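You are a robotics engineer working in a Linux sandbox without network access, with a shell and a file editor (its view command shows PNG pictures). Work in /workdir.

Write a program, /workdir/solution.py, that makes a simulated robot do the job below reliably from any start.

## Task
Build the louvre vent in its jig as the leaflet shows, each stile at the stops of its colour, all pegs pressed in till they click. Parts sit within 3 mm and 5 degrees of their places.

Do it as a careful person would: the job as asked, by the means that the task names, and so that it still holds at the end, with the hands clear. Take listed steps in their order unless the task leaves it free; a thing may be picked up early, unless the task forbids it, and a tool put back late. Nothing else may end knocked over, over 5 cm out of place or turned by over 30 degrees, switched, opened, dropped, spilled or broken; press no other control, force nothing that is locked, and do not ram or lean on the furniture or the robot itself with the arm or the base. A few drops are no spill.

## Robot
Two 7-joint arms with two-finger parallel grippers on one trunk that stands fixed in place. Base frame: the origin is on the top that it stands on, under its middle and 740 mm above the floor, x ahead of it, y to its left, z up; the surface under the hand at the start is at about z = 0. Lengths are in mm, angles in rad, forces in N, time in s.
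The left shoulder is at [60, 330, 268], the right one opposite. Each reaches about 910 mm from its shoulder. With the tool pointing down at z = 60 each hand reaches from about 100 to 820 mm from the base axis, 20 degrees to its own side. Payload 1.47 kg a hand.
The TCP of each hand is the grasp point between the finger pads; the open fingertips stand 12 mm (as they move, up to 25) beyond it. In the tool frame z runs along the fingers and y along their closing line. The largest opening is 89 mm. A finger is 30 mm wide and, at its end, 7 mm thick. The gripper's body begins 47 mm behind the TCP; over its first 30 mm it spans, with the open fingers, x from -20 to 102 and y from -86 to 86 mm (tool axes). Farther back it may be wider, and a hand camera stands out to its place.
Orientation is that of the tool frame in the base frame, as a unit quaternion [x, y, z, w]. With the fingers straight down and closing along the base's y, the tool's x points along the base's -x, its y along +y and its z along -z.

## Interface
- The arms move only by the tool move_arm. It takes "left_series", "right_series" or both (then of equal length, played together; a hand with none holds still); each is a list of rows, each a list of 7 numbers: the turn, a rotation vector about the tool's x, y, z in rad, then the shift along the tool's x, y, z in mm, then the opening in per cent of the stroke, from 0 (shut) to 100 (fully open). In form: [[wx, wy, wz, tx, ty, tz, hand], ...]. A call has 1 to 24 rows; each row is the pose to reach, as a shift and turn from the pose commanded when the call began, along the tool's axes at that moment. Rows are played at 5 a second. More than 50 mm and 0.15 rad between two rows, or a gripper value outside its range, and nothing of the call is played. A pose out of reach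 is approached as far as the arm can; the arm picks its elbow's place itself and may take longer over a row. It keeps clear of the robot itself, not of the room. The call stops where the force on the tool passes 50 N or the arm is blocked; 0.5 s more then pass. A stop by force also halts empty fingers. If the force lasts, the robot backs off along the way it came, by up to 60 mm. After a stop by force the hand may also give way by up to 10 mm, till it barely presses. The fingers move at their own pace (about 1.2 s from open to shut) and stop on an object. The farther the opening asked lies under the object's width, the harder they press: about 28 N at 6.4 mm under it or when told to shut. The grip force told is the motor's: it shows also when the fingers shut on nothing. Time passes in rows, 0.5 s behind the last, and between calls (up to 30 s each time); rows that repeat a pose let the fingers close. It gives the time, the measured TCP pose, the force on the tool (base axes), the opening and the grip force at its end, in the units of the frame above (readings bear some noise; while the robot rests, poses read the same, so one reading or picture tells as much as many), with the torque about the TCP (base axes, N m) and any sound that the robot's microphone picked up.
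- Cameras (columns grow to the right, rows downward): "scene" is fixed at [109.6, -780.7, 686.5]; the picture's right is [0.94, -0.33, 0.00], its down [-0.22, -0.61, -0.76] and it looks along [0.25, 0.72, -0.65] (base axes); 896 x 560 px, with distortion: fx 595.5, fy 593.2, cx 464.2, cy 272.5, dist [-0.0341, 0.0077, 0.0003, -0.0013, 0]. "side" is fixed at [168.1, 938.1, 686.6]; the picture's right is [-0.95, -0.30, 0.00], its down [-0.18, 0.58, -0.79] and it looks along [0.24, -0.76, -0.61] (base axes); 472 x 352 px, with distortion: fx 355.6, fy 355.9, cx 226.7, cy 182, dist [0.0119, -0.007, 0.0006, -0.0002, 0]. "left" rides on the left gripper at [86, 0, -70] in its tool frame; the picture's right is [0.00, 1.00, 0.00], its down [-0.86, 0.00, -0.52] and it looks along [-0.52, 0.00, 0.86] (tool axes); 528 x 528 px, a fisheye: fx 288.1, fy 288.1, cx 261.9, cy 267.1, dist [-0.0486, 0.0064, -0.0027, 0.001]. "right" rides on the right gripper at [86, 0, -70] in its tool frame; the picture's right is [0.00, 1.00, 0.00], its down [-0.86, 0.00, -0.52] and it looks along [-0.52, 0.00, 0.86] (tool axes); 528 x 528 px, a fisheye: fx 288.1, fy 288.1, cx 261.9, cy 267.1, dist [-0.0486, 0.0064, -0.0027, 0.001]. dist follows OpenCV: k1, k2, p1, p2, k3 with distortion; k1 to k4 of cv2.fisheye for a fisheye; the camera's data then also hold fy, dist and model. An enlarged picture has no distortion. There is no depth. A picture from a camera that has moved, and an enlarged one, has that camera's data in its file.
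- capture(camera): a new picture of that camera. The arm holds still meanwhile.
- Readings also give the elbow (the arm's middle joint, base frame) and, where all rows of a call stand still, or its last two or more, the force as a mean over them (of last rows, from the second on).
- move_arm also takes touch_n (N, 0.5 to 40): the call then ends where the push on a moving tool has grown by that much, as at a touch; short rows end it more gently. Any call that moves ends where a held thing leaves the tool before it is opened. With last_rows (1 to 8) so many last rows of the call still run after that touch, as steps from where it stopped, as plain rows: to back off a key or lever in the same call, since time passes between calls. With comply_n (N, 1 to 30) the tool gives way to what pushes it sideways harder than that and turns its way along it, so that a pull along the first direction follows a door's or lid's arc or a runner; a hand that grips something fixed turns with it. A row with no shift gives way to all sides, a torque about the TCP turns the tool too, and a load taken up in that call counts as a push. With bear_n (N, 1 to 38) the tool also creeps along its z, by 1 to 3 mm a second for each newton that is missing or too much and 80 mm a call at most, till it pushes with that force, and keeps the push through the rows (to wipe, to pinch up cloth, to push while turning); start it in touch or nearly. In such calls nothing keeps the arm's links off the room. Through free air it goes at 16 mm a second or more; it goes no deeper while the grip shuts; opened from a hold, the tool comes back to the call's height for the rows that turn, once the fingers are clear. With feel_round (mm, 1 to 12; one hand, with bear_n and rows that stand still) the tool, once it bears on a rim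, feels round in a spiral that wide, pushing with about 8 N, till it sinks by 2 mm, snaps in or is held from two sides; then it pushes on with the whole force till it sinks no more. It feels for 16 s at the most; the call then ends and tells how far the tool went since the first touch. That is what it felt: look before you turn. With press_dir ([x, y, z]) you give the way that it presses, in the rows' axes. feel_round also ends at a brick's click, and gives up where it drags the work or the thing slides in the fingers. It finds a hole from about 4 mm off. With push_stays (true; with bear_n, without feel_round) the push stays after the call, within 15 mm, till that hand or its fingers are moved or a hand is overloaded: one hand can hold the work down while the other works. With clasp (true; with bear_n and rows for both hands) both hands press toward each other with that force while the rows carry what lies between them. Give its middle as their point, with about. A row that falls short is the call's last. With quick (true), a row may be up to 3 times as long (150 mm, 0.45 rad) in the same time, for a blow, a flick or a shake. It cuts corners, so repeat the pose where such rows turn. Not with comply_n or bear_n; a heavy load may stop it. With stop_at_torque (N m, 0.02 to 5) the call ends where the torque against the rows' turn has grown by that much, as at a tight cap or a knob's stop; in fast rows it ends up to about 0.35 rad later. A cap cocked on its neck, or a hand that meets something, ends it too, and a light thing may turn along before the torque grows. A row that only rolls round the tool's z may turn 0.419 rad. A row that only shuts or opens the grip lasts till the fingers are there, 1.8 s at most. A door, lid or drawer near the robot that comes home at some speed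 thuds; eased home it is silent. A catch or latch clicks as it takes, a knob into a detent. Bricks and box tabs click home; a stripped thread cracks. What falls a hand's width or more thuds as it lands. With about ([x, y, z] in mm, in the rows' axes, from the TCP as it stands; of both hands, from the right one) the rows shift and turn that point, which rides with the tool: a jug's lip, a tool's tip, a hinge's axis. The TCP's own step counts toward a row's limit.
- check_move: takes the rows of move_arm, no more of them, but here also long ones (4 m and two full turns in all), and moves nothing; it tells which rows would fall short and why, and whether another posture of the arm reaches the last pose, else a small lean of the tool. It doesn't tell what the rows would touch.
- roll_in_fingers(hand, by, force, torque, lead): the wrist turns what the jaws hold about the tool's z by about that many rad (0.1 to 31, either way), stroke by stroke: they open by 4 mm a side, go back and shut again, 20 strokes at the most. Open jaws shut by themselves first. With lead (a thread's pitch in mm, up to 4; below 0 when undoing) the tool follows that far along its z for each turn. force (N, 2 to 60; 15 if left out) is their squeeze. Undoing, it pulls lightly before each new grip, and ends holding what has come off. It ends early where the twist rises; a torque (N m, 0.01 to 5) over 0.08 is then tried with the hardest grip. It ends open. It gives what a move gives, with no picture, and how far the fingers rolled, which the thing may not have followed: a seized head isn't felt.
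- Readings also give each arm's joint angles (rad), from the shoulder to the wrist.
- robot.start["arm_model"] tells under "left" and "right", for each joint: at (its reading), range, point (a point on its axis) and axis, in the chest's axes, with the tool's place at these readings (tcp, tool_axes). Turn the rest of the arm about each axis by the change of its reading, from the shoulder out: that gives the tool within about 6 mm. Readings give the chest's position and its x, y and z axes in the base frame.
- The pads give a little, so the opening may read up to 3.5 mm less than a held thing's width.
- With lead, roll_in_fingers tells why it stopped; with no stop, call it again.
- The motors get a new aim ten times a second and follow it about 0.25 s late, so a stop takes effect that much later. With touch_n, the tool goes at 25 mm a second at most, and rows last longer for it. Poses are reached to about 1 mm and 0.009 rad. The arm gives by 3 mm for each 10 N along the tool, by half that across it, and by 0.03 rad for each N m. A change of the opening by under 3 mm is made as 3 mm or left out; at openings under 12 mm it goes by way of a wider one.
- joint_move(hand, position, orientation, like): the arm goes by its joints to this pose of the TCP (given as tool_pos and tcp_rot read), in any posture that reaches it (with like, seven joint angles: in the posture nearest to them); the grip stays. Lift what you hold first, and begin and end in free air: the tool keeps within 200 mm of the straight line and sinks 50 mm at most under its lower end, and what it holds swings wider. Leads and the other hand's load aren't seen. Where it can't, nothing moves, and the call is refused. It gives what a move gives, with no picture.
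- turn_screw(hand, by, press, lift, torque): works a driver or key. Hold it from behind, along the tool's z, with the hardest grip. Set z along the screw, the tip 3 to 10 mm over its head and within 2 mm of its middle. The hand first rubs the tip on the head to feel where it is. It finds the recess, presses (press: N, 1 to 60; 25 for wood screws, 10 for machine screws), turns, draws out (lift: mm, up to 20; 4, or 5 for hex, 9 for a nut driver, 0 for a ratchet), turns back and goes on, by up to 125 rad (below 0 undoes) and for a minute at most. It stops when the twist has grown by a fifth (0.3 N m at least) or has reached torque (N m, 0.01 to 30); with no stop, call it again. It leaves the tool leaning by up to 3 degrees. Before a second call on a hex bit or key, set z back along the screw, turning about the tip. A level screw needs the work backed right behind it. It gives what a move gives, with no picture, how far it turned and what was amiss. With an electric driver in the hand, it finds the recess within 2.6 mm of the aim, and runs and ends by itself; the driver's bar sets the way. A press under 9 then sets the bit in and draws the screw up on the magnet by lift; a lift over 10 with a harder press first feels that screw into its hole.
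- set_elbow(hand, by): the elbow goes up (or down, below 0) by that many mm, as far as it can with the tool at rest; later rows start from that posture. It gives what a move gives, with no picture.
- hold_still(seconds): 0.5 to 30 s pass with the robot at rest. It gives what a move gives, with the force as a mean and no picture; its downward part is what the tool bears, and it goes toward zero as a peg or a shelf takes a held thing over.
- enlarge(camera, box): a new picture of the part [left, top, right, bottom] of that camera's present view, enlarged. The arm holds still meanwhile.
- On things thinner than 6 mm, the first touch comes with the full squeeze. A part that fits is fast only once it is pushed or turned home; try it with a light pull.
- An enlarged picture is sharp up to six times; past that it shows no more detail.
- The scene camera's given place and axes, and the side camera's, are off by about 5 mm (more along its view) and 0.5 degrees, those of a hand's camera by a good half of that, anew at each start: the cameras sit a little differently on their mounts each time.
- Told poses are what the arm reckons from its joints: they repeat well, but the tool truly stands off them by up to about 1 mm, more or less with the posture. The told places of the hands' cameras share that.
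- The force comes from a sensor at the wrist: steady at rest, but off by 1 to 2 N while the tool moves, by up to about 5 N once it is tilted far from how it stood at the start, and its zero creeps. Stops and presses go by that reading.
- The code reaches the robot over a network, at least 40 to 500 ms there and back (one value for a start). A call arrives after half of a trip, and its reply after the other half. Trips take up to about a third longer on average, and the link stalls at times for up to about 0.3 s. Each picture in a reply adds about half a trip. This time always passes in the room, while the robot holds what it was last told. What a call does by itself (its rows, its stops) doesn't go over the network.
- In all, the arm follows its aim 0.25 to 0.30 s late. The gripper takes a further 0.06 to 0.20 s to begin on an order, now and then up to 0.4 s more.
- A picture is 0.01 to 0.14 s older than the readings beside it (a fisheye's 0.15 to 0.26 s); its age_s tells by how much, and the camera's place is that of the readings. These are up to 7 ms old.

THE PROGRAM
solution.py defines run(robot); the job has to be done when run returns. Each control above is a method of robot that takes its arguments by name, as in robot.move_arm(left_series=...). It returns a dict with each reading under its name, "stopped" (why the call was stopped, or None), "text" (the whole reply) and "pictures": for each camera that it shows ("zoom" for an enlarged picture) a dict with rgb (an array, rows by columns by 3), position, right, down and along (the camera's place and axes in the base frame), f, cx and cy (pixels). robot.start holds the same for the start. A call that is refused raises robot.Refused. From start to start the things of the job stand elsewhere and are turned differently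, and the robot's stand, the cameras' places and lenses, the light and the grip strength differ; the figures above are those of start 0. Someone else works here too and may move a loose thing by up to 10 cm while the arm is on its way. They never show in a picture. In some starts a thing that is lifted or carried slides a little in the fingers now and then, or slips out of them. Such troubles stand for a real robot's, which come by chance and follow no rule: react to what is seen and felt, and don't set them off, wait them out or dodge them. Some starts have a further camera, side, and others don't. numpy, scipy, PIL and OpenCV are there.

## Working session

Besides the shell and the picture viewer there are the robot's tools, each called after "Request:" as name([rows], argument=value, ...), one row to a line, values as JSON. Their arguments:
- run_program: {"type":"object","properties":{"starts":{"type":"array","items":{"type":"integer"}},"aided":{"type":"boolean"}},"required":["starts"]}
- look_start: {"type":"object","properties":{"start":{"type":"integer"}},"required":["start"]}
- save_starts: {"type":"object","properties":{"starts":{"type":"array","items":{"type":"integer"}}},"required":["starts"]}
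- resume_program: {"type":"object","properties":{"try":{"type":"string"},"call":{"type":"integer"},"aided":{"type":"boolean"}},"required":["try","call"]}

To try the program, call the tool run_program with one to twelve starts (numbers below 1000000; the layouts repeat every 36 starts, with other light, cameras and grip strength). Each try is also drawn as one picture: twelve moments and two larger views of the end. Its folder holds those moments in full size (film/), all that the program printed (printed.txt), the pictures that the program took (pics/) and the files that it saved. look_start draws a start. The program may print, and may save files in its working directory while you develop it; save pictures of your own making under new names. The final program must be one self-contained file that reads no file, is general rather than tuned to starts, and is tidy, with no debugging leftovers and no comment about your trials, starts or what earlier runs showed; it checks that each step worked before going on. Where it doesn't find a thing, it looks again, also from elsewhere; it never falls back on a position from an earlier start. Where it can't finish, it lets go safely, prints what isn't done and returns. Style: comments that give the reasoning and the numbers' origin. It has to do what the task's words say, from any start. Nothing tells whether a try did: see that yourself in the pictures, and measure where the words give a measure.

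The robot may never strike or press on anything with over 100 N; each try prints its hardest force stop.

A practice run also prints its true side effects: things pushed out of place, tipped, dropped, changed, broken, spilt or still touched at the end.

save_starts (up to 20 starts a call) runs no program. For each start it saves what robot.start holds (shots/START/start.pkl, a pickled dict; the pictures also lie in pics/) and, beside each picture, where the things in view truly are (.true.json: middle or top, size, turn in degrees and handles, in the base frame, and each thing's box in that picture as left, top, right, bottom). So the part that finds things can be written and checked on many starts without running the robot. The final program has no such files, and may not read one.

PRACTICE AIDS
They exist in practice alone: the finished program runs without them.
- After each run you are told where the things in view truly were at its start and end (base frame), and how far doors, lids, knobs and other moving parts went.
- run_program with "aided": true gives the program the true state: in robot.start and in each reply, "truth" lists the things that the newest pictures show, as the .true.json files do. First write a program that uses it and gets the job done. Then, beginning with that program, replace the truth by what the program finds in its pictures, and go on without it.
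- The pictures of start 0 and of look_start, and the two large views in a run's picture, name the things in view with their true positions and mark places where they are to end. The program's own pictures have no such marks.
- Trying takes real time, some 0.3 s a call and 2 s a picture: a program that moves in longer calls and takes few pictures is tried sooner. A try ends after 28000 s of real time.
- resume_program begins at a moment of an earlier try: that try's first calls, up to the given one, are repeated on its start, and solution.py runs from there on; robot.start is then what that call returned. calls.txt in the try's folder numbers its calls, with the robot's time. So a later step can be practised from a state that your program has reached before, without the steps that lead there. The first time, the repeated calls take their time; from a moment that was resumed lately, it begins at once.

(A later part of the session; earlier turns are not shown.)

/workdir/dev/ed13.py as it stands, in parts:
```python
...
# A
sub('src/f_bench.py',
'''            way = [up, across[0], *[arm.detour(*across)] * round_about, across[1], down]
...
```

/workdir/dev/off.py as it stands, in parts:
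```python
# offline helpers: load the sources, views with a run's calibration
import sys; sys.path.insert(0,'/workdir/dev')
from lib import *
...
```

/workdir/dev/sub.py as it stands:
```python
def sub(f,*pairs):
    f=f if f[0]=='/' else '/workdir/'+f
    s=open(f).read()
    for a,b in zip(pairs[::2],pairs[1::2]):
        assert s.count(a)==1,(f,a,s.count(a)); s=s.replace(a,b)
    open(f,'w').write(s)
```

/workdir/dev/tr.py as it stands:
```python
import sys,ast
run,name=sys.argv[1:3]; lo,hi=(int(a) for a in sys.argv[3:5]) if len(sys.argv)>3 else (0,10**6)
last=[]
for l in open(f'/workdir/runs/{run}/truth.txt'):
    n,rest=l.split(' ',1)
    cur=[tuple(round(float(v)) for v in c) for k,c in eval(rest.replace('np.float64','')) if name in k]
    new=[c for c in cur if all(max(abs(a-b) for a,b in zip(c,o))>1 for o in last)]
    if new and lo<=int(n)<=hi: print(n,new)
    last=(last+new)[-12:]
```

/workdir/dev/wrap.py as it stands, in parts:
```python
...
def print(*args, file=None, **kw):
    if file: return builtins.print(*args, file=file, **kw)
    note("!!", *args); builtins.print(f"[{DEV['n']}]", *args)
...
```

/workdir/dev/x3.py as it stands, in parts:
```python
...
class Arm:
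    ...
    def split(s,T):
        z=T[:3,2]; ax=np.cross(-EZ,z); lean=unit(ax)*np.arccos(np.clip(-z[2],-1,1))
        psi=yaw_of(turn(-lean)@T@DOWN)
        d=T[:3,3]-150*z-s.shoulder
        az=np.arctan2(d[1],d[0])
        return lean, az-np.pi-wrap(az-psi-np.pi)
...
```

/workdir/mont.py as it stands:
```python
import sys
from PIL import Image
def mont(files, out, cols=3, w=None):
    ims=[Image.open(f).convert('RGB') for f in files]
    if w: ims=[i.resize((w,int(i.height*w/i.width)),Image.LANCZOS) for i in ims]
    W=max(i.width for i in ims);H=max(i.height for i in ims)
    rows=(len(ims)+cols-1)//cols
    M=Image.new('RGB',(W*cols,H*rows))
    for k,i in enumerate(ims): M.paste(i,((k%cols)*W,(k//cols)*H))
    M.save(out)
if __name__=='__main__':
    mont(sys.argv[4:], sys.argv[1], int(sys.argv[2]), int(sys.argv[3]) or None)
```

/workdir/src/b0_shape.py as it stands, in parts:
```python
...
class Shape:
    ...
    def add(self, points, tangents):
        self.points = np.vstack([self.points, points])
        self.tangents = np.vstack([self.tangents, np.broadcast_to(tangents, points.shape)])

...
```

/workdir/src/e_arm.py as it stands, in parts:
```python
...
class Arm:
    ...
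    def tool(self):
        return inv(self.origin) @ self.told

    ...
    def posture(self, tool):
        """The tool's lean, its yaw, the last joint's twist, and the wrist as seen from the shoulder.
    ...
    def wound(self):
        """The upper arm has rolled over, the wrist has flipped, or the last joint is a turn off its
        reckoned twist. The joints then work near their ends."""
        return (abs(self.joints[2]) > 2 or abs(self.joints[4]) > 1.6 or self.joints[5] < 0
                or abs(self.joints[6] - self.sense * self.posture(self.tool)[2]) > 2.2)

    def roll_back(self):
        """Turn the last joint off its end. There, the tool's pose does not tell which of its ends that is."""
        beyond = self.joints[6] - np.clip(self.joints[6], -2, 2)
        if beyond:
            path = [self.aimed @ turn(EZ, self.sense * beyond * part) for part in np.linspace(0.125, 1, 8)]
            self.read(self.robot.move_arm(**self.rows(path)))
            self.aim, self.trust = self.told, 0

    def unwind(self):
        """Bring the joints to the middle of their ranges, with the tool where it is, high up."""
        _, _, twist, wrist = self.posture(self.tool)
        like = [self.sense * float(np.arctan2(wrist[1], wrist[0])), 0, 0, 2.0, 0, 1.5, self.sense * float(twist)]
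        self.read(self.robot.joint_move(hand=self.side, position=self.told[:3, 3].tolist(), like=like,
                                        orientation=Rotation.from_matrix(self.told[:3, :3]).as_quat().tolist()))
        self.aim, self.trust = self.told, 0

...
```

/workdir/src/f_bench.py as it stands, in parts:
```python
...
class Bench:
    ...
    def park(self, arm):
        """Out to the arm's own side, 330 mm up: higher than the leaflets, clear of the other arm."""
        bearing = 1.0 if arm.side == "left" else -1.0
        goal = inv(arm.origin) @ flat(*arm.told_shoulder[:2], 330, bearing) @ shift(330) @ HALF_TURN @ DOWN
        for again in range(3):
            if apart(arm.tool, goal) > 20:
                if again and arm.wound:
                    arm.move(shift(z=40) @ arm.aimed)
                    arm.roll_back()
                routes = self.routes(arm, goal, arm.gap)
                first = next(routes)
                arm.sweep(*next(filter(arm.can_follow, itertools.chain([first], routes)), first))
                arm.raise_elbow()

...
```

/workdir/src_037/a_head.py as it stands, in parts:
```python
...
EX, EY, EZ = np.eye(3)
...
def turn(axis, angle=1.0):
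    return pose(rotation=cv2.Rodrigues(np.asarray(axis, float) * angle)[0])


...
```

```bash
cd /workdir; grep "joint_move" runs/038_start52/log.txt | head -4 | cut -c1-420; awk '/===== 8 /{f=1} f' runs/038_start55/notes.txt | grep -v "cand\|close" | awk '!/fallen slat/ || $(NF-3)>0.6' | cut -c1-140 | head -70;  python3 dev/tr.py 038_start55 slat 200 650 | cut -c1-160; ls runs/038_start55/o0[2-6]*
```

```text
43 joint_move right {'hand': 'right', 'position': [238.7, -608.0, 329.8], 'like': [-1.0016113788443826, 0, 0, 2.0, 0, 1.5, -0.0017098389105054679], 'orientation': [0.8767830230493711, -0.4808809966781613, -0.0009997525918464894, -0.0019995051836929787]} 1.1s 32.0 [ 238.7 -608.1  329.7] [-0.2  0.  -0.3] 88.8 [-0.99 -0.5  -0.01  2.22 -0.    1.43  0.  ] None
133 joint_move right {'hand': 'right', 'position': [239.0, -607.2, 330.2], 'like': [-0.9952359235196714, 0, 0, 2.0, 0, 1.5, -0.0004847782386505628], 'orientation': [0.8772048512519439, -0.4801121192713034, 0.0, -0.002000467163630431]} 1.3s 110.8 [ 239.2 -607.3  330.3] [ 0.   0.2 -0.1] 88.8 [-0.99 -0.5  -0.01  2.22  0.    1.43  0.  ] None
157 joint_move right {'hand': 'right', 'position': [238.8, -606.1, 329.9], 'like': [-0.9885982950583384, 0, 0, 2.0, 0, 1.5, -0.00441520470699075], 'orientation': [0.8778551658454675, -0.4789209845557847, -0.0009998350408262728, 0.0019996700816525457]} 1.3s 145.6 [ 238.6 -605.9  330.1] [-0.2  0.1  0. ] 88.8 [-1.   -0.51  0.    2.23 -0.    1.43  0.  ] None
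327 joint_move right {'hand': 'right', 'position': [238.9, -607.9, 329.9], 'like': [-0.9936566074131934, 0, 0, 2.0, 0, 1.5, -0.0020674855328408626], 'orientation': [0.8772061676769533, -0.48011283977757985, -0.001000235082869958, 0.0]} 1.0s 349.0 [ 238.9 -607.4  329.5] [0.  0.3 0.2] 88.8 [-0.99 -0.5  -0.    2.22  0.    1.42  0.  ] None
[272] ===== 8 slat 3 415s
[274] take <[-180.    0.    0.] [-32.    0.   26.8]> (np.float64(8.0), np.float64(16.5), np.float64(0.6666666666666666), 0)
[281] confirm slat right 0.59 <[0.6 0.  2.4] [6.9 3.8 0.2]>
[283] confirm slat right 0.20 <[ 2.1  0.  -0.3] [-0.7  0.2  0.2]>
[284] !! slat 3: the slat did not come between the fingers
[310] fallen slat <[  -0.3 -129.5 -124.5] [-45.1 631.5   3.8]> 0.66 0.16 True False
[310] fallen slat <[  -0.3 -129.5 -124.5] [-45.1 631.5   3.8]> 0.66 0.16 True False
[324] take <[-180.    0.    0.] [-12.    0.   26.8]> (np.float64(8.0), np.float64(16.5), np.float64(0.0), 0)
[328] confirm slat right 0.29 <[-0.6 -0.   0.1] [0.1 0.2 0.1]>
[328] !! slat 3: the slat is not where it was seen
[351] fallen slat <[   3.7  123.4 -127.4] [  0.5 631.6   7.1]> 0.64 0.09 True False
[355] fallen slat <[  -0.2 -131.1 -123. ] [-45.3 631.2   5.2]> 0.66 0.18 True False
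[367] fallen slat <[108.5   1.1  -0.6] [  1.7 632.2  11.2]> 0.63 0.05 True True
[367] fallen slat <[108.5   1.   -0.6] [  1.7 632.2  11.2]> 0.63 0.05 True True
[369] take <[-180.    0.    0.] [-12.    0.   26.8]> (np.float64(8.0), np.float64(16.5), np.float64(0.0), 0)
[373] confirm slat right 0.19 <[ 1.3  0.3 -1.1] [-0.   1.   0.1]>
[373] !! slat 3: the slat is not where it was seen
[400] fallen slat <[  -0.8 -130.1 -123.3] [-44.8 631.7   4.2]> 0.62 0.20 True False
[444] !! slat 3: no hand can bring the slat to its place
[484] !! slat 3: no hand can bring the slat to its place
[516] !! slat 3: no hand can bring the slat to its place
[549] !! slat 3: no hand can bring the slat to its place
[581] !! slat 3: no hand can bring the slat to its place
[614] !! slat 3: no hand can bring the slat to its place
[646] !! slat 3: no hand can bring the slat to its place
[646] !! Traceback (most recent call last): /   File "solution.py", line 2553, in run /     (job.attempt(name, step) if hasattr(job, 'attemp
[646] !! end 8 slat 3 1587s cpu 731s
207 [(173, -67, 80)]
209 [(220, -137, 115)]
210 [(251, -184, 116)]
211 [(298, -254, 119)]
213 [(316, -277, 86)]
214 [(316, -278, 69)]
215 [(316, -277, 81)]
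217 [(365, -308, 81)]
218 [(151, -12, 30)]
219 [(162, -39, 30), (313, -304, 78)]
220 [(315, -294, 67), (185, -95, 30)]
221 [(315, -263, 33), (196, -123, 30)]
246 [(151, -12, 80)]
248 [(191, -79, 321)]
249 [(238, -141, 330)]
250 [(280, -210, 332)]
251 [(315, -301, 323)]
252 [(318, -313, 86)]
253 [(319, -313, 69)]
254 [(318, -314, 81), (162, -38, 30)]
256 [(367, -345, 81)]
257 [(184, -94, 30)]
258 [(317, -338, 76), (316, -263, 33)]
259 [(318, -328, 66), (195, -122, 30)]
260 [(315, -299, 33)]
runs/038_start55/o0203_take.jpg
runs/038_start55/o0205_take.jpg
runs/038_start55/o0218_held.jpg
runs/038_start55/o0233_inspect.jpg
runs/038_start55/o0242_take.jpg
runs/038_start55/o0244_take.jpg
runs/038_start55/o0257_held.jpg
runs/038_start55/o0272_inspect.jpg
runs/038_start55/o0281_take.jpg
runs/038_start55/o0283_take.jpg
runs/038_start55/o0322_fallen.jpg
runs/038_start55/o0328_take.jpg
runs/038_start55/o0367_fallen.jpg
runs/038_start55/o0373_take.jpg
runs/038_start55/o0412_fallen.jpg
```

```bash
cd /workdir; python3 - <<'E'
import pickle,glob,numpy as np
np.set_printoptions(precision=2,suppress=True)
st=pickle.load(open(glob.glob('runs/038_start52/state00*')[0],'rb'))['start']
for s in ('left','right'):
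    m=st['arm_model'][s]
    print(s,'ax0',m['axis'][0],'ax6',m['axis'][6],'tool axes',m['tool_axes'],'range',m['range'],'at',m['at'])
E
python3 mont.py /tmp/m.png 3 520 runs/038_start55/o0242_take.jpg runs/038_start55/o0281_take.jpg runs/038_start55/o0283_take.jpg runs/038_start55/o0322_fallen.jpg runs/038_start55/o0328_take.jpg runs/038_start55/o0412_fallen.jpg
```

```text
left ax0 [0.0, 0.0, -1.0] ax6 [-0.0033, -0.0013, 1.0] tool axes [[-1.0, 0.0003, -0.0033], [0.0003, 1.0, 0.0013], [0.0033, 0.0013, -1.0]] range [[-3.05433, 3.05433], [-2.02458, 2.05949], [-3.05433, 3.05433], [-0.05236, 3.15905], [-3.05433, 3.05433], [-1.65806, 3.10669], [-3.05433, 3.05433]] at [1.1507, -0.85294, -0.84736, 2.25252, -0.60301, 1.5413, -2.61258]
right ax0 [0.0, 0.0, 1.0] ax6 [-0.0033, -0.0009, -1.0] tool axes [[-1.0, 0.0024, 0.0033], [0.0024, 1.0, -0.0009], [-0.0033, -0.0009, -1.0]] range [[-3.05433, 3.05433], [-2.02458, 2.05949], [-3.05433, 3.05433], [-0.05236, 3.15905], [-3.05433, 3.05433], [-1.65806, 3.10669], [-3.05433, 3.05433]] at [0.48346, -0.07941, 0.02827, 2.08986, 0.00332, 1.13446, -2.62899]
```

View /tmp/m.png

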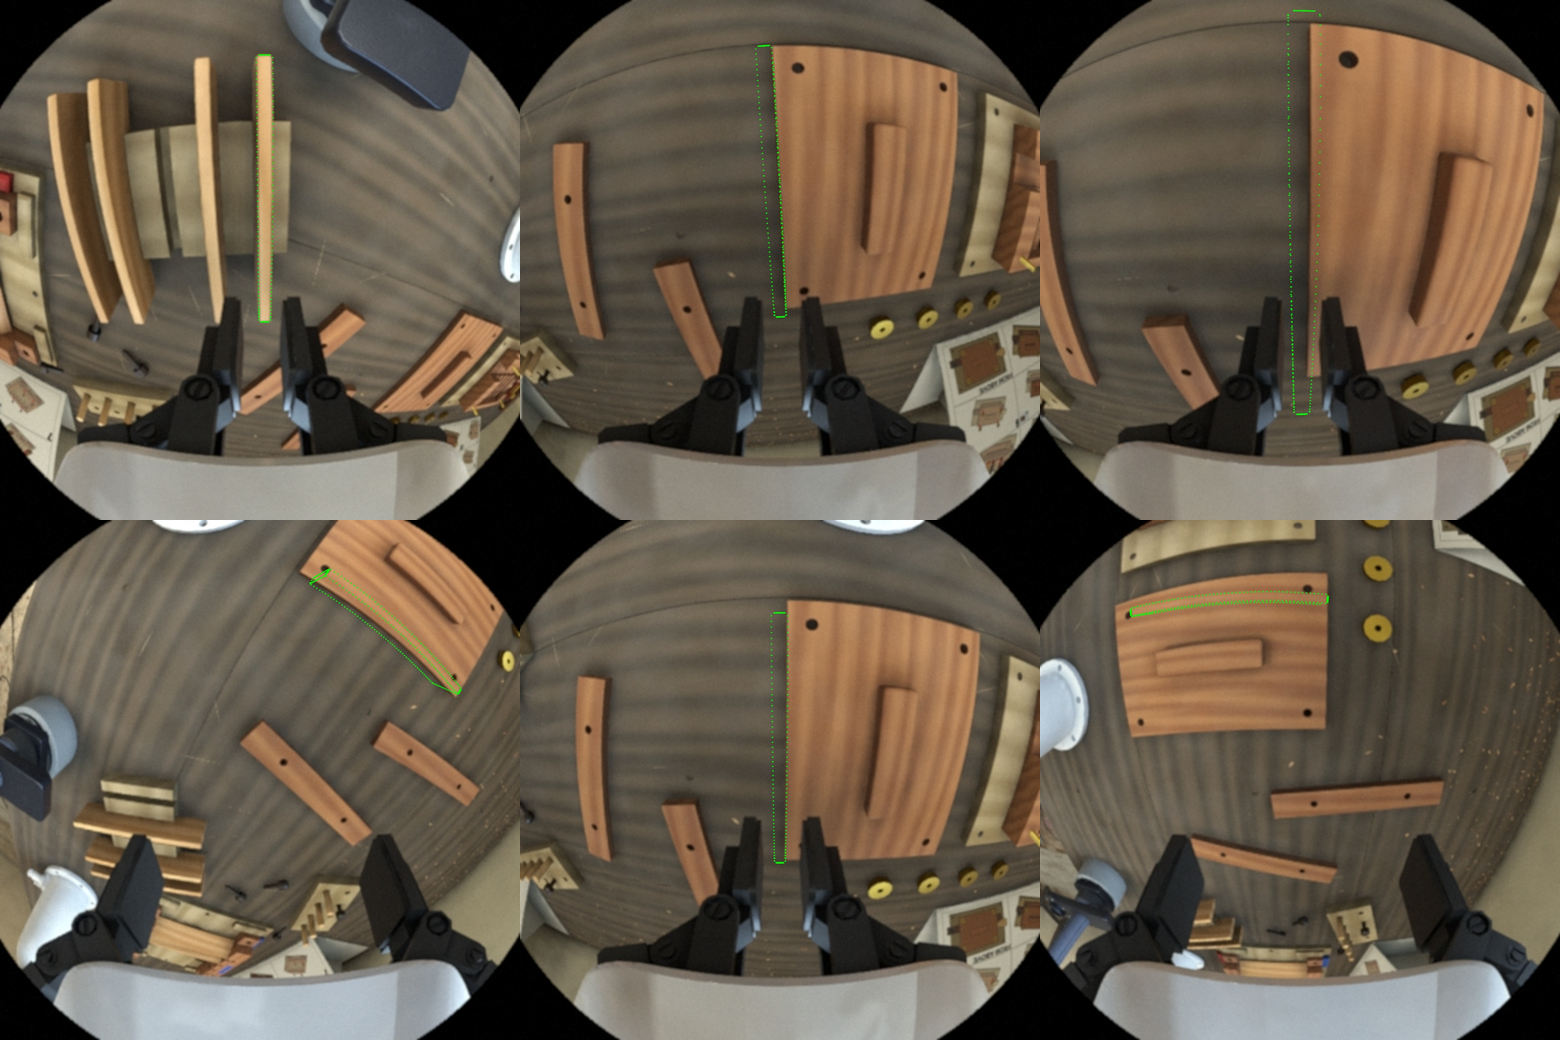

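```bash
cd /workdir; cat > /tmp/ed3.py <<'E'
import sys; sys.path.insert(0,'/workdir/dev')
from sub import sub
sub('src/e_arm.py', "self.joints[6] - self.sense * self.posture(self.tool)[2]", "self.joints[6] + self.sense * self.posture(self.tool)[2]",
 "turn(EZ, self.sense * beyond * part)", "turn(EZ, -self.sense * beyond * part)",
 "0, 0, 2.0, 0, 1.5, self.sense * float(twist)]", "0, 0, 2.0, 0, 1.5, -self.sense * float(twist)]")
sub('src/f_bench.py', "if again and arm.wound:", "if arm.wound and (again or arm.tool[2, 3] > 200):")
E
python3 /tmp/ed3.py; awk '/===== 3 /{f=1} /===== 4 /{f=0} f' runs/038_start55/notes.txt | grep "cand slat\|cand cover" | cut -c1-100; cat dev/t8.py | head -30; python3 - <<'E'
import pickle,glob,numpy as np
np.set_printoptions(precision=1,suppress=True)
for f in glob.glob('runs/038_start55/state04*')+glob.glob('runs/037_start55/state04*')+glob.glob('runs/037_start47/state04*')+sorted(glob.glob('runs/038_start55/lost08*'))[-1:]:
    st=pickle.load(open(f,'rb')); print(f,[(n[:4],t['place'][:3,3].round(0).tolist()) for n,t in st['things'] if n in('slat','rack')])
E
```

```text
[89] cand slat [-142.07  267.99   29.69] 0.80 0.85 1.00
[89] cand slat [-164.67  324.48   30.4 ] 0.75 0.46 1.00
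[89] cand slat [-130.79  240.19   30.09] 0.72 0.18 1.00
[89] cand slat [-153.45  296.49   29.94] 0.82 0.21 1.00
[89] cand slat [-119.41  211.25   29.77] 0.95 0.23 1.00
[89] cand slat [ -5.84 581.74  37.43] 0.51 0.20 1.00
[89] cand cover bead [ 10.15 424.84   6.84] 0.80 1.00 1.00
[89] cand cover bead [129.06 528.02   5.83] 0.88 1.00 1.00
[93] cand slat [-141.55  267.04   30.55] 0.96 0.50 1.00
[93] cand slat [-11.26 412.56  29.89] 0.48 0.30 1.00
[93] cand slat [ -9.94 420.07  30.14] 0.49 0.26 1.00
[98] cand slat [-141.23  267.14   29.64] 0.74 0.50 1.00
[98] cand slat [  8.95 408.77  30.37] 0.65 0.50 1.00
[98] cand slat [ 26.32 422.3   32.03] 0.54 0.32 1.00
[103] cand slat [-145.08  269.26   27.44] 0.81 0.52 1.00
[103] cand slat [-25.76 606.95  38.42] 0.68 0.46 1.00
[103] cand slat [-43.72 630.38  30.46] 0.41 0.51 1.00
[107] cand slat [-140.99  272.5    32.22] 0.77 0.64 1.00
[107] cand slat [-22.84 629.09  30.81] 0.40 0.79 1.00
[107] cand slat [-29.8  621.02  29.44] 0.41 0.35 1.00
[112] cand slat [-97.85 286.57  31.21] 0.51 0.11 1.00
from fake import *
import glob
def lostjob(path):
    st=pickle.load(open(path,'rb'))
    import fake
    fake.state=lambda run,k: st
    job=fakejob(None)
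    return job,st
if __name__=='__main__':
    job,st=lostjob(sys.argv[1])
    for t in job.things: print(t.shape.name, f6(t.place), t.fixed)
    for n,p,h in st['lost']: print('lost',n,f6(p))
runs/038_start55/state04_123.pkl [('slat', [-142.0, 268.0, 30.0]), ('slat', [-165.0, 324.0, 30.0]), ('slat', [-26.0, 607.0, 38.0]), ('rack', [-111.0, 400.0, 0.0])]
runs/037_start55/state04_109.pkl [('slat', [-142.0, 270.0, 31.0]), ('slat', [-119.0, 211.0, 30.0]), ('slat', [-164.0, 324.0, 30.0]), ('slat', [-25.0, 607.0, 38.0]), ('rack', [-113.0, 353.0, 0.0])]
runs/037_start47/state04_95.pkl [('slat', [-113.0, 209.0, 28.0]), ('slat', [-138.0, 295.0, 28.0]), ('slat', [-147.0, 325.0, 29.0]), ('slat', [-121.0, 237.0, 28.0]), ('slat', [-130.0, 267.0, 28.0]), ('rack', [-130.0, 267.0, 0.0])]
runs/038_start55/lost08_381.pkl [('slat', [0.0, 72.0, 33.0]), ('slat', [0.0, 36.0, 32.0]), ('rack', [-111.0, 400.0, 0.0])]
```

```bash
cd /workdir; cat src/d_find.py; sed -n '/^def make_rack/,/return/p' src/b0_shape.py; grep -n "RACK" src/*.py | cut -c1-170
```

```text
# ---------------------------------------------------------------------------------------------
# Finding: a picture is laid flat at the height of a part's top, and searched for that top
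# ---------------------------------------------------------------------------------------------

def bench_tint(rgb):
    """The bench's colour in a picture from above it: that of the darker third of the middle."""
    pixels = np.asarray(rgb, float)[40:280, 100:430].reshape(-1, 3)
    return np.median(pixels[pixels.sum(1) <= np.percentile(pixels.sum(1), 35)], axis=0)


def ramp(values, zero, one):
    return np.clip((values - zero) / (one - zero), 0, 1)


def upward(place):
    """Which of a thing's own axes, with its sign, is nearest to pointing up."""
    k = np.abs(place[2, :3]).argmax()
    return np.eye(3)[k] * np.sign(place[2, k])


class Plan:
    """What a view shows of the level z around a point, as a map of edges and colours."""

    BEARINGS = 12

    def __init__(self, view, centre, radius, z, grain):
        self.z, self.grain, self.eye, self.centre = z, grain, view.eye, np.array([*centre[:2], 0.0])
        ticks = np.arange(-radius, radius, grain)
        self.corner = np.array(centre[:2], float) - radius
        x, y = np.meshgrid(ticks + centre[0], ticks + centre[1], indexing="ij")
        points = np.stack([x, y, 0 * x + z], -1)
        self.seen = view.sees(points)
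        fine = view.focal[0] * grain / max(view.eye[2] - z, 50)      # picture pixels to a cell
        self.rgb = view.sample(cv2.GaussianBlur(view.rgb, (0, 0), max(0.4 * fine, 0.3)), view.pixels(points))
        self.colours = self.colour_maps(view.tint)

    def colour_maps(self, tint):
        """How well each cell has each colour. Ratios to the bench's take out the camera's cast."""
        red, green, blue = np.moveaxis(np.log((cv2.GaussianBlur(self.rgb, (0, 0), 0.8) + 2) / tint), -1, 0)
        warm, yellow, light = red - green, green - blue, (red + green + blue) / 3

        def disc(size):
            return cv2.getStructuringElement(cv2.MORPH_ELLIPSE, (int(size / self.grain) | 1,) * 2)

        floor = np.percentile(light[self.seen], 20) if self.seen.any() else 0
        # The bench's own brightness near each cell: a mean over the cells that are about as dark.
        bench = (self.seen & (np.abs(light - floor) < 0.35)).astype(np.float32)
        total, weight = (cv2.GaussianBlur(values, (0, 0), 20 / self.grain) for values in (light * bench, bench))
        shade = (total + 0.01 * floor) / (weight + 0.01) - light
        maps = {
            "red": ramp(warm, 0.4, 0.6),
            "blue": ramp(yellow, -0.25, -0.45),
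            "brown": ramp(warm, 0.09, 0.17) * ramp(warm, 0.6, 0.45) * ramp(yellow, 0.0, 0.08),
            "tan": ramp(warm, 0.13, 0.07) * ramp(yellow, -0.02, 0.05) * ramp(light - floor, 0.2, 0.45),
            "pale": ramp(warm, 0.3, 0.22) * ramp(yellow, 0.04, 0.13) * ramp(light - floor, 0.4, 0.7),
            "white": ramp(yellow, 0.06, 0.0) * ramp(yellow, -0.4, -0.3) * ramp(light - floor, 0.3, 0.6),
            "bench": ramp(light - floor, 0.45, 0.3),
            "dark": ramp(cv2.morphologyEx(light, cv2.MORPH_BLACKHAT, disc(16)), 0.1, 0.3),
            # A black peg has a highlight along its middle, so its flanks and shadow count for it.
            "black": cv2.dilate(ramp(shade, 0.03, 0.2) * ramp(warm, 0.2, 0.1) * ramp(yellow, -0.45, -0.3), disc(12)),
        }
        return {name: (values * self.seen).astype(np.float32) for name, values in maps.items()}

    def edge_maps(self):
        """For each bearing of an edge's normal, how strong such an edge is in or next to a cell."""
        log = cv2.GaussianBlur(np.log(self.rgb + 25), (0, 0), 0.8)
        dx, dy = np.gradient(log, axis=(0, 1))
        xx, xy, yy = (dx * dx).sum(-1), (dx * dy).sum(-1), (dy * dy).sum(-1)
        inner = ndimage.binary_erosion(self.seen, iterations=3)
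        maps = []
        for angle in np.arange(self.BEARINGS) * np.pi / self.BEARINGS:
            power = np.maximum((xx - yy) * np.cos(2 * angle) + 2 * xy * np.sin(2 * angle), 0)
            strength = (power / (power + 0.06 ** 2) * inner).astype(np.float32)
            maps.append(cv2.GaussianBlur(cv2.dilate(strength, np.ones((2, 2))), (0, 0), 0.8))
        return maps

    def cast(self, points, eye):
        """Where points appear on this level."""
        return eye + (points - eye) * (self.z - eye[2]) / (points - eye)[..., 2:]

    def cells(self, points):
        return np.round((points[..., :2] - self.corner) / self.grain).astype(int)

    def outline(self, shape, place):
        """The shape's edges near this level, as the eye would see them in the middle of the plan:
        where they fall on the level, and the bearings of their normals."""
        points, tangents = shape.edges(apply(inv(place), self.eye - self.centre))
        ends = apply(place, np.array([points, points + tangents]))
        ends = ends[:, (np.abs(ends[0, :, 2] - self.z) < 9.5) & (np.abs(ends[1, :, 2] - ends[0, :, 2]) < 0.8)]
        points, ahead = self.cast(ends[:, ::max(1, ends.shape[1] // 70)], self.eye - self.centre)
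        normals = np.arctan2(*(ahead - points).T[1::-1]) + np.pi / 2
        return points, np.round(normals / np.pi * self.BEARINGS).astype(int) % self.BEARINGS

    def patches(self, shape, place):
        """The shape's patches that lie near this level, or would if it were not tilted."""
        if isinstance(shape, Peg) and place[2, 2] > 0.9:
            return [(shape.colour, apply(place, [shape.length * EZ]))]
        above = apply(place, shape.middle)[2] - self.z
        return [(colour, apply(place, spots)) for colour, spots in shape.patches
                if abs(above + (spots.mean(0) - shape.middle) @ upward(place)) < 12]

    def search(self, shape, rest, yaw_step):
        """Places of a shape that lies as in the pose rest but for x, y and yaw, the likeliest first."""
        patches = [(colour, spots[::1 + len(spots) // 8]) for colour, spots in self.patches(shape, rest)]
        size, pad = len(self.seen), int((shape.radius + 40) / self.grain)
        edges = [np.pad(values, pad) for values in self.edge_maps()]
        colours = {colour: np.pad(self.colours[colour], pad) for colour, _ in patches}

        def mean_over(maps, spots):
            total = np.zeros((size, size), np.float32)
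            for values, (i, j) in zip(maps, np.round(spots[:, :2] / self.grain).astype(int) + pad):
                total += values[i:i + size, j:j + size]
            return total / max(len(spots), 1)

        best, best_yaw = np.zeros((size, size), np.float32), np.zeros((size, size))
        upright = shape.symmetric and abs(rest[2, 2]) > 0.9
        for yaw in np.arange(0, 2 * np.pi if not upright else yaw_step if isinstance(shape, Peg) else np.pi, yaw_step):
            spin = turn(EZ, yaw)
            points, bearings = self.outline(shape, spin @ rest)
            score = mean_over([edges[k] for k in bearings], points)
            score *= 0.1 + sum(mean_over(itertools.repeat(colours[colour]), apply(spin, spots))
                               for colour, spots in patches) / max(len(patches), 1)
            best_yaw[score > best] = yaw
            best = np.maximum(best, score)
        body = shape.body(2.0)
        while best.max() > 0.12:
            i, j = np.unravel_index(best.argmax(), best.shape)
            place = flat(*(self.corner + self.grain * np.array([i, j])), 0, best_yaw[i, j]) @ rest
            yield place
            for a, b in np.unique(np.vstack([self.cells(apply(place, body)), (i, j)]), axis=0):
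                best[max(a - 2, 0):max(a + 3, 0), max(b - 2, 0):max(b + 3, 0)] = 0

    def looks_like(self, shape, place, over=min):
        """How well the patches that are in sight have their colours: the worst of them, 0 to 1."""
        patches, marks = self.patches(shape, place), []
        for colour, spots in patches:
            i, j = np.clip(self.cells(self.cast(spots, self.eye)), 0, len(self.seen) - 1).T
            if self.seen[i, j].mean() > 0.5:
                marks.append(self.colours[colour][i, j][self.seen[i, j]].mean())
        return over(marks) if len(marks) > 0.45 * len(patches) else 0.0

src/b0_shape.py:303:RACK = Shape("rack")                        # x along the slats that stand in it
src/b0_shape.py:304:RACK.solid(-45, 45, -78, 78, 0, 22)
src/f_bench.py:360:        return [thing for thing in self.things if (thing.shape, shape) != (RACK, SLAT)
src/g_steps.py:384:        light = [other for other in self.things if not other.fixed or other.shape is RACK]
src/g_steps.py:446:            if thing.fixed and thing.shape not in (POST, LEAFLET, RACK):
src/g_steps.py:797:            self.things = [thing for thing in self.things if thing.shape is not RACK]
src/g_steps.py:798:            self.things.append(Thing(RACK, flat(*middle, 0, yaw_of(slats[0].place)), True))
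```

```bash
cd /workdir; cat > dev/c1.py <<'E'
import glob,re,pickle,numpy as np
np.set_printoptions(precision=2,suppress=True)
seen=set()
for d in sorted(glob.glob('/workdir/runs/0[23][0-9]_start*'))[::-1]:
    s=d.split('start')[1]
    f=glob.glob(d+'/state04_*')
    if s in seen or not f or not glob.glob(d+'/state03_*'): continue
    seen.add(s)
    st=pickle.load(open(f[0],'rb')); n4=st['n']
    out={}
    for l in open(d+'/notes.txt'):
        m=re.match(r'\[(\d+)\] cand (.*) \[(.*)\] (\S+) (\S+) (\S+)',l)
        if m and int(m[1])<=n4 and float(m[4])>0.7 and 'peg' not in m[2]: out.setdefault(m[2].split()[-1][:4],[]).append(float(m[5]))
    cnt={k:sum(k in n for n,_ in st['things']) for k in ('stile','rail','slat','bead','corner','button')}
    arm=st['arms'][0]
    print(s,list(cnt.values()),np.log(arm['tint'][:2]/arm['tint'][1:]),' '.join(f"{k} {min(v):.2f}/{np.median(v):.2f}" for k,v in sorted(out.items())))
E
python3 dev/c1.py
```

```text
55 [2, 2, 3, 2, 4, 4] [0.15 0.26] bead 1.00/1.00 rail 1.00/1.00 slat 0.18/0.50 stil 0.99/0.99
52 [2, 2, 3, 1, 3, 4] [0.14 0.21] bead 0.37/0.55 rail 1.00/1.00 slat 0.11/0.20 stil 0.99/0.99
73 [2, 2, 5, 2, 4, 4] [0.14 0.12] bead 1.00/1.00 rail 1.00/1.00 slat 0.40/0.87 stil 1.00/1.00
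54 [2, 2, 5, 2, 4, 4] [0.13 0.17] bead 1.00/1.00 rail 1.00/1.00 slat 0.67/0.77 stil 1.00/1.00
53 [2, 2, 5, 2, 4, 4] [0.17 0.16] bead 1.00/1.00 rail 1.00/1.00 slat 0.90/1.00 stil 0.89/0.95
51 [2, 2, 5, 2, 4, 4] [0.06 0.03] bead 1.00/1.00 rail 1.00/1.00 slat 0.71/0.96 stil 0.98/0.98
50 [2, 2, 5, 2, 4, 4] [0.1 0.2] bead 1.00/1.00 rail 1.00/1.00 slat 0.77/0.95 stil 1.00/1.00
47 [2, 2, 5, 2, 4, 4] [0.09 0.09] bead 1.00/1.00 rail 1.00/1.00 slat 0.77/0.93 stil 1.00/1.00
46 [2, 2, 5, 2, 4, 4] [0.13 0.15] bead 1.00/1.00 rail 1.00/1.00 slat 0.90/0.99 stil 1.00/1.00
45 [2, 2, 5, 2, 4, 4] [0.1  0.08] bead 1.00/1.00 rail 1.00/1.00 slat 0.64/0.96 stil 1.00/1.00
42 [2, 2, 5, 2, 4, 4] [0.13 0.13] bead 1.00/1.00 rail 1.00/1.00 slat 0.97/1.00 stil 0.92/0.96
38 [2, 2, 5, 2, 4, 4] [0.08 0.14] bead 1.00/1.00 rail 1.00/1.00 slat 0.91/1.00 stil 1.00/1.00
49 [2, 2, 5, 2, 4, 4] [0.13 0.17] bead 1.00/1.00 rail 1.00/1.00 slat 0.69/0.89 stil 0.99/0.99
48 [2, 2, 5, 2, 4, 4] [0.07 0.04] bead 1.00/1.00 rail 1.00/1.00 slat 0.61/0.99 stil 1.00/1.00
44 [2, 2, 5, 2, 4, 4] [0.08 0.15] bead 1.00/1.00 rail 1.00/1.00 slat 0.97/1.00 stil 1.00/1.00
43 [2, 2, 5, 2, 4, 4] [0.16 0.12] bead 1.00/1.00 rail 1.00/1.00 slat 0.62/0.83 stil 0.99/0.99
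41 [2, 2, 5, 2, 4, 4] [0.12 0.12] bead 1.00/1.00 rail 1.00/1.00 slat 0.91/0.98 stil 0.93/0.93
40 [2, 2, 5, 2, 4, 4] [0.1  0.16] bead 1.00/1.00 rail 1.00/1.00 slat 0.64/0.87 stil 1.00/1.00
39 [2, 2, 5, 2, 4, 4] [0.11 0.06] bead 1.00/1.00 rail 1.00/1.00 slat 0.82/0.98 stil 0.99/0.99
37 [2, 2, 5, 2, 4, 4] [0.14 0.16] bead 1.00/1.00 rail 1.00/1.00 slat 0.70/0.79 stil 1.00/1.00
36 [2, 2, 5, 2, 4, 4] [0.07 0.07] bead 0.98/1.00 rail 1.00/1.00 slat 0.60/0.98 stil 0.98/0.98
9 [2, 2, 5, 2, 4, 4] [0.13 0.11] bead 0.98/0.99 rail 1.00/1.00 slat 0.93/0.98 stil 1.00/1.00
8 [2, 2, 5, 2, 4, 4] [0.11 0.17] bead 1.00/1.00 rail 1.00/1.00 slat 0.73/0.89 stil 1.00/1.00
7 [2, 2, 5, 2, 4, 4] [0.12 0.13] bead 1.00/1.00 rail 1.00/1.00 slat 0.66/0.89 stil 1.00/1.00
6 [2, 2, 5, 2, 4, 4] [0.11 0.08] bead 1.00/1.00 rail 1.00/1.00 slat 0.71/0.90 stil 1.00/1.00
5 [2, 2, 5, 2, 4, 4] [0.06 0.09] bead 1.00/1.00 rail 1.00/1.00 slat 0.84/0.98 stil 1.00/1.00
4 [2, 2, 5, 2, 4, 4] [0.15 0.12] bead 1.00/1.00 rail 1.00/1.00 slat 0.76/0.94 stil 0.97/0.98
3 [2, 2, 5, 2, 4, 4] [0.07 0.06] bead 1.00/1.00 rail 1.00/1.00 slat 0.74/0.90 stil 0.97/0.98
11 [2, 2, 5, 2, 4, 4] [0.14 0.22] bead 1.00/1.00 rail 1.00/1.00 slat 0.52/0.66 stil 1.00/1.00
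10 [2, 2, 5, 2, 4, 4] [0.12 0.1 ] bead 1.00/1.00 rail 1.00/1.00 slat 0.81/0.98 stil 1.00/1.00
1 [2, 2, 5, 2, 4, 4] [0.08 0.11] bead 1.00/1.00 rail 1.00/1.00 slat 1.00/1.00 stil 1.00/1.00
```

```bash
cd /workdir && ls && wc -l src/*.py && cat build.py && ls runs | tail -30
```

```text
build.py
dev
mont.py
pics
runs
shots
solution.py
src
src_016
src_018
src_027
src_030
src_033
src_037
start0
stats.py
    98 src/a_head.py
   340 src/b0_shape.py
   181 src/c_vision.py
   142 src/d_find.py
   242 src/e_arm.py
   592 src/f_bench.py
   835 src/g_steps.py
    12 src/h_run.py
  2442 total
import sys,glob,base64,zlib,re
# build.py [last=N] [state=path] | final
a=dict(x.split('=') if '=' in x else (x,1) for x in sys.argv[1:])
src=''.join(open(f).read() for f in sorted(glob.glob('/workdir/src/*.py')))
if 'final' in a:
    src=re.sub(r'^ *(note|show)\(.*\n','',src,flags=re.M)
else:
    st=base64.b64encode(zlib.compress(open(glob.glob(a['state'])[0],'rb').read())).decode() if 'state' in a else ''
    if st: print(glob.glob(a['state']))
    src+=f"\nDROP={a.get('drop',0)}\nSEED={a.get('seed',0)}\nDROPS={a.get('drops','').split(',')}\nSTATE={st!r}\nLAST={a.get('last',99)}\nSKIP={[s for s in a.get('skip','').split(',') if s]}\n"+open('/workdir/dev/wrap.py').read()
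compile(src,'solution.py','exec')
open('/workdir/solution.py','w').write(src)
032_start45
033_start36
033_start37
033_start38
033_start39
033_start40
033_start41
033_start42
033_start43
033_start44
033_start45
033_start48
033_start49
034_start45
035_start37
036_start40
037_start38
037_start42
037_start45
037_start46
037_start47
037_start50
037_start51
037_start52
037_start53
037_start54
037_start55
037_start73
038_start52
038_start55
```

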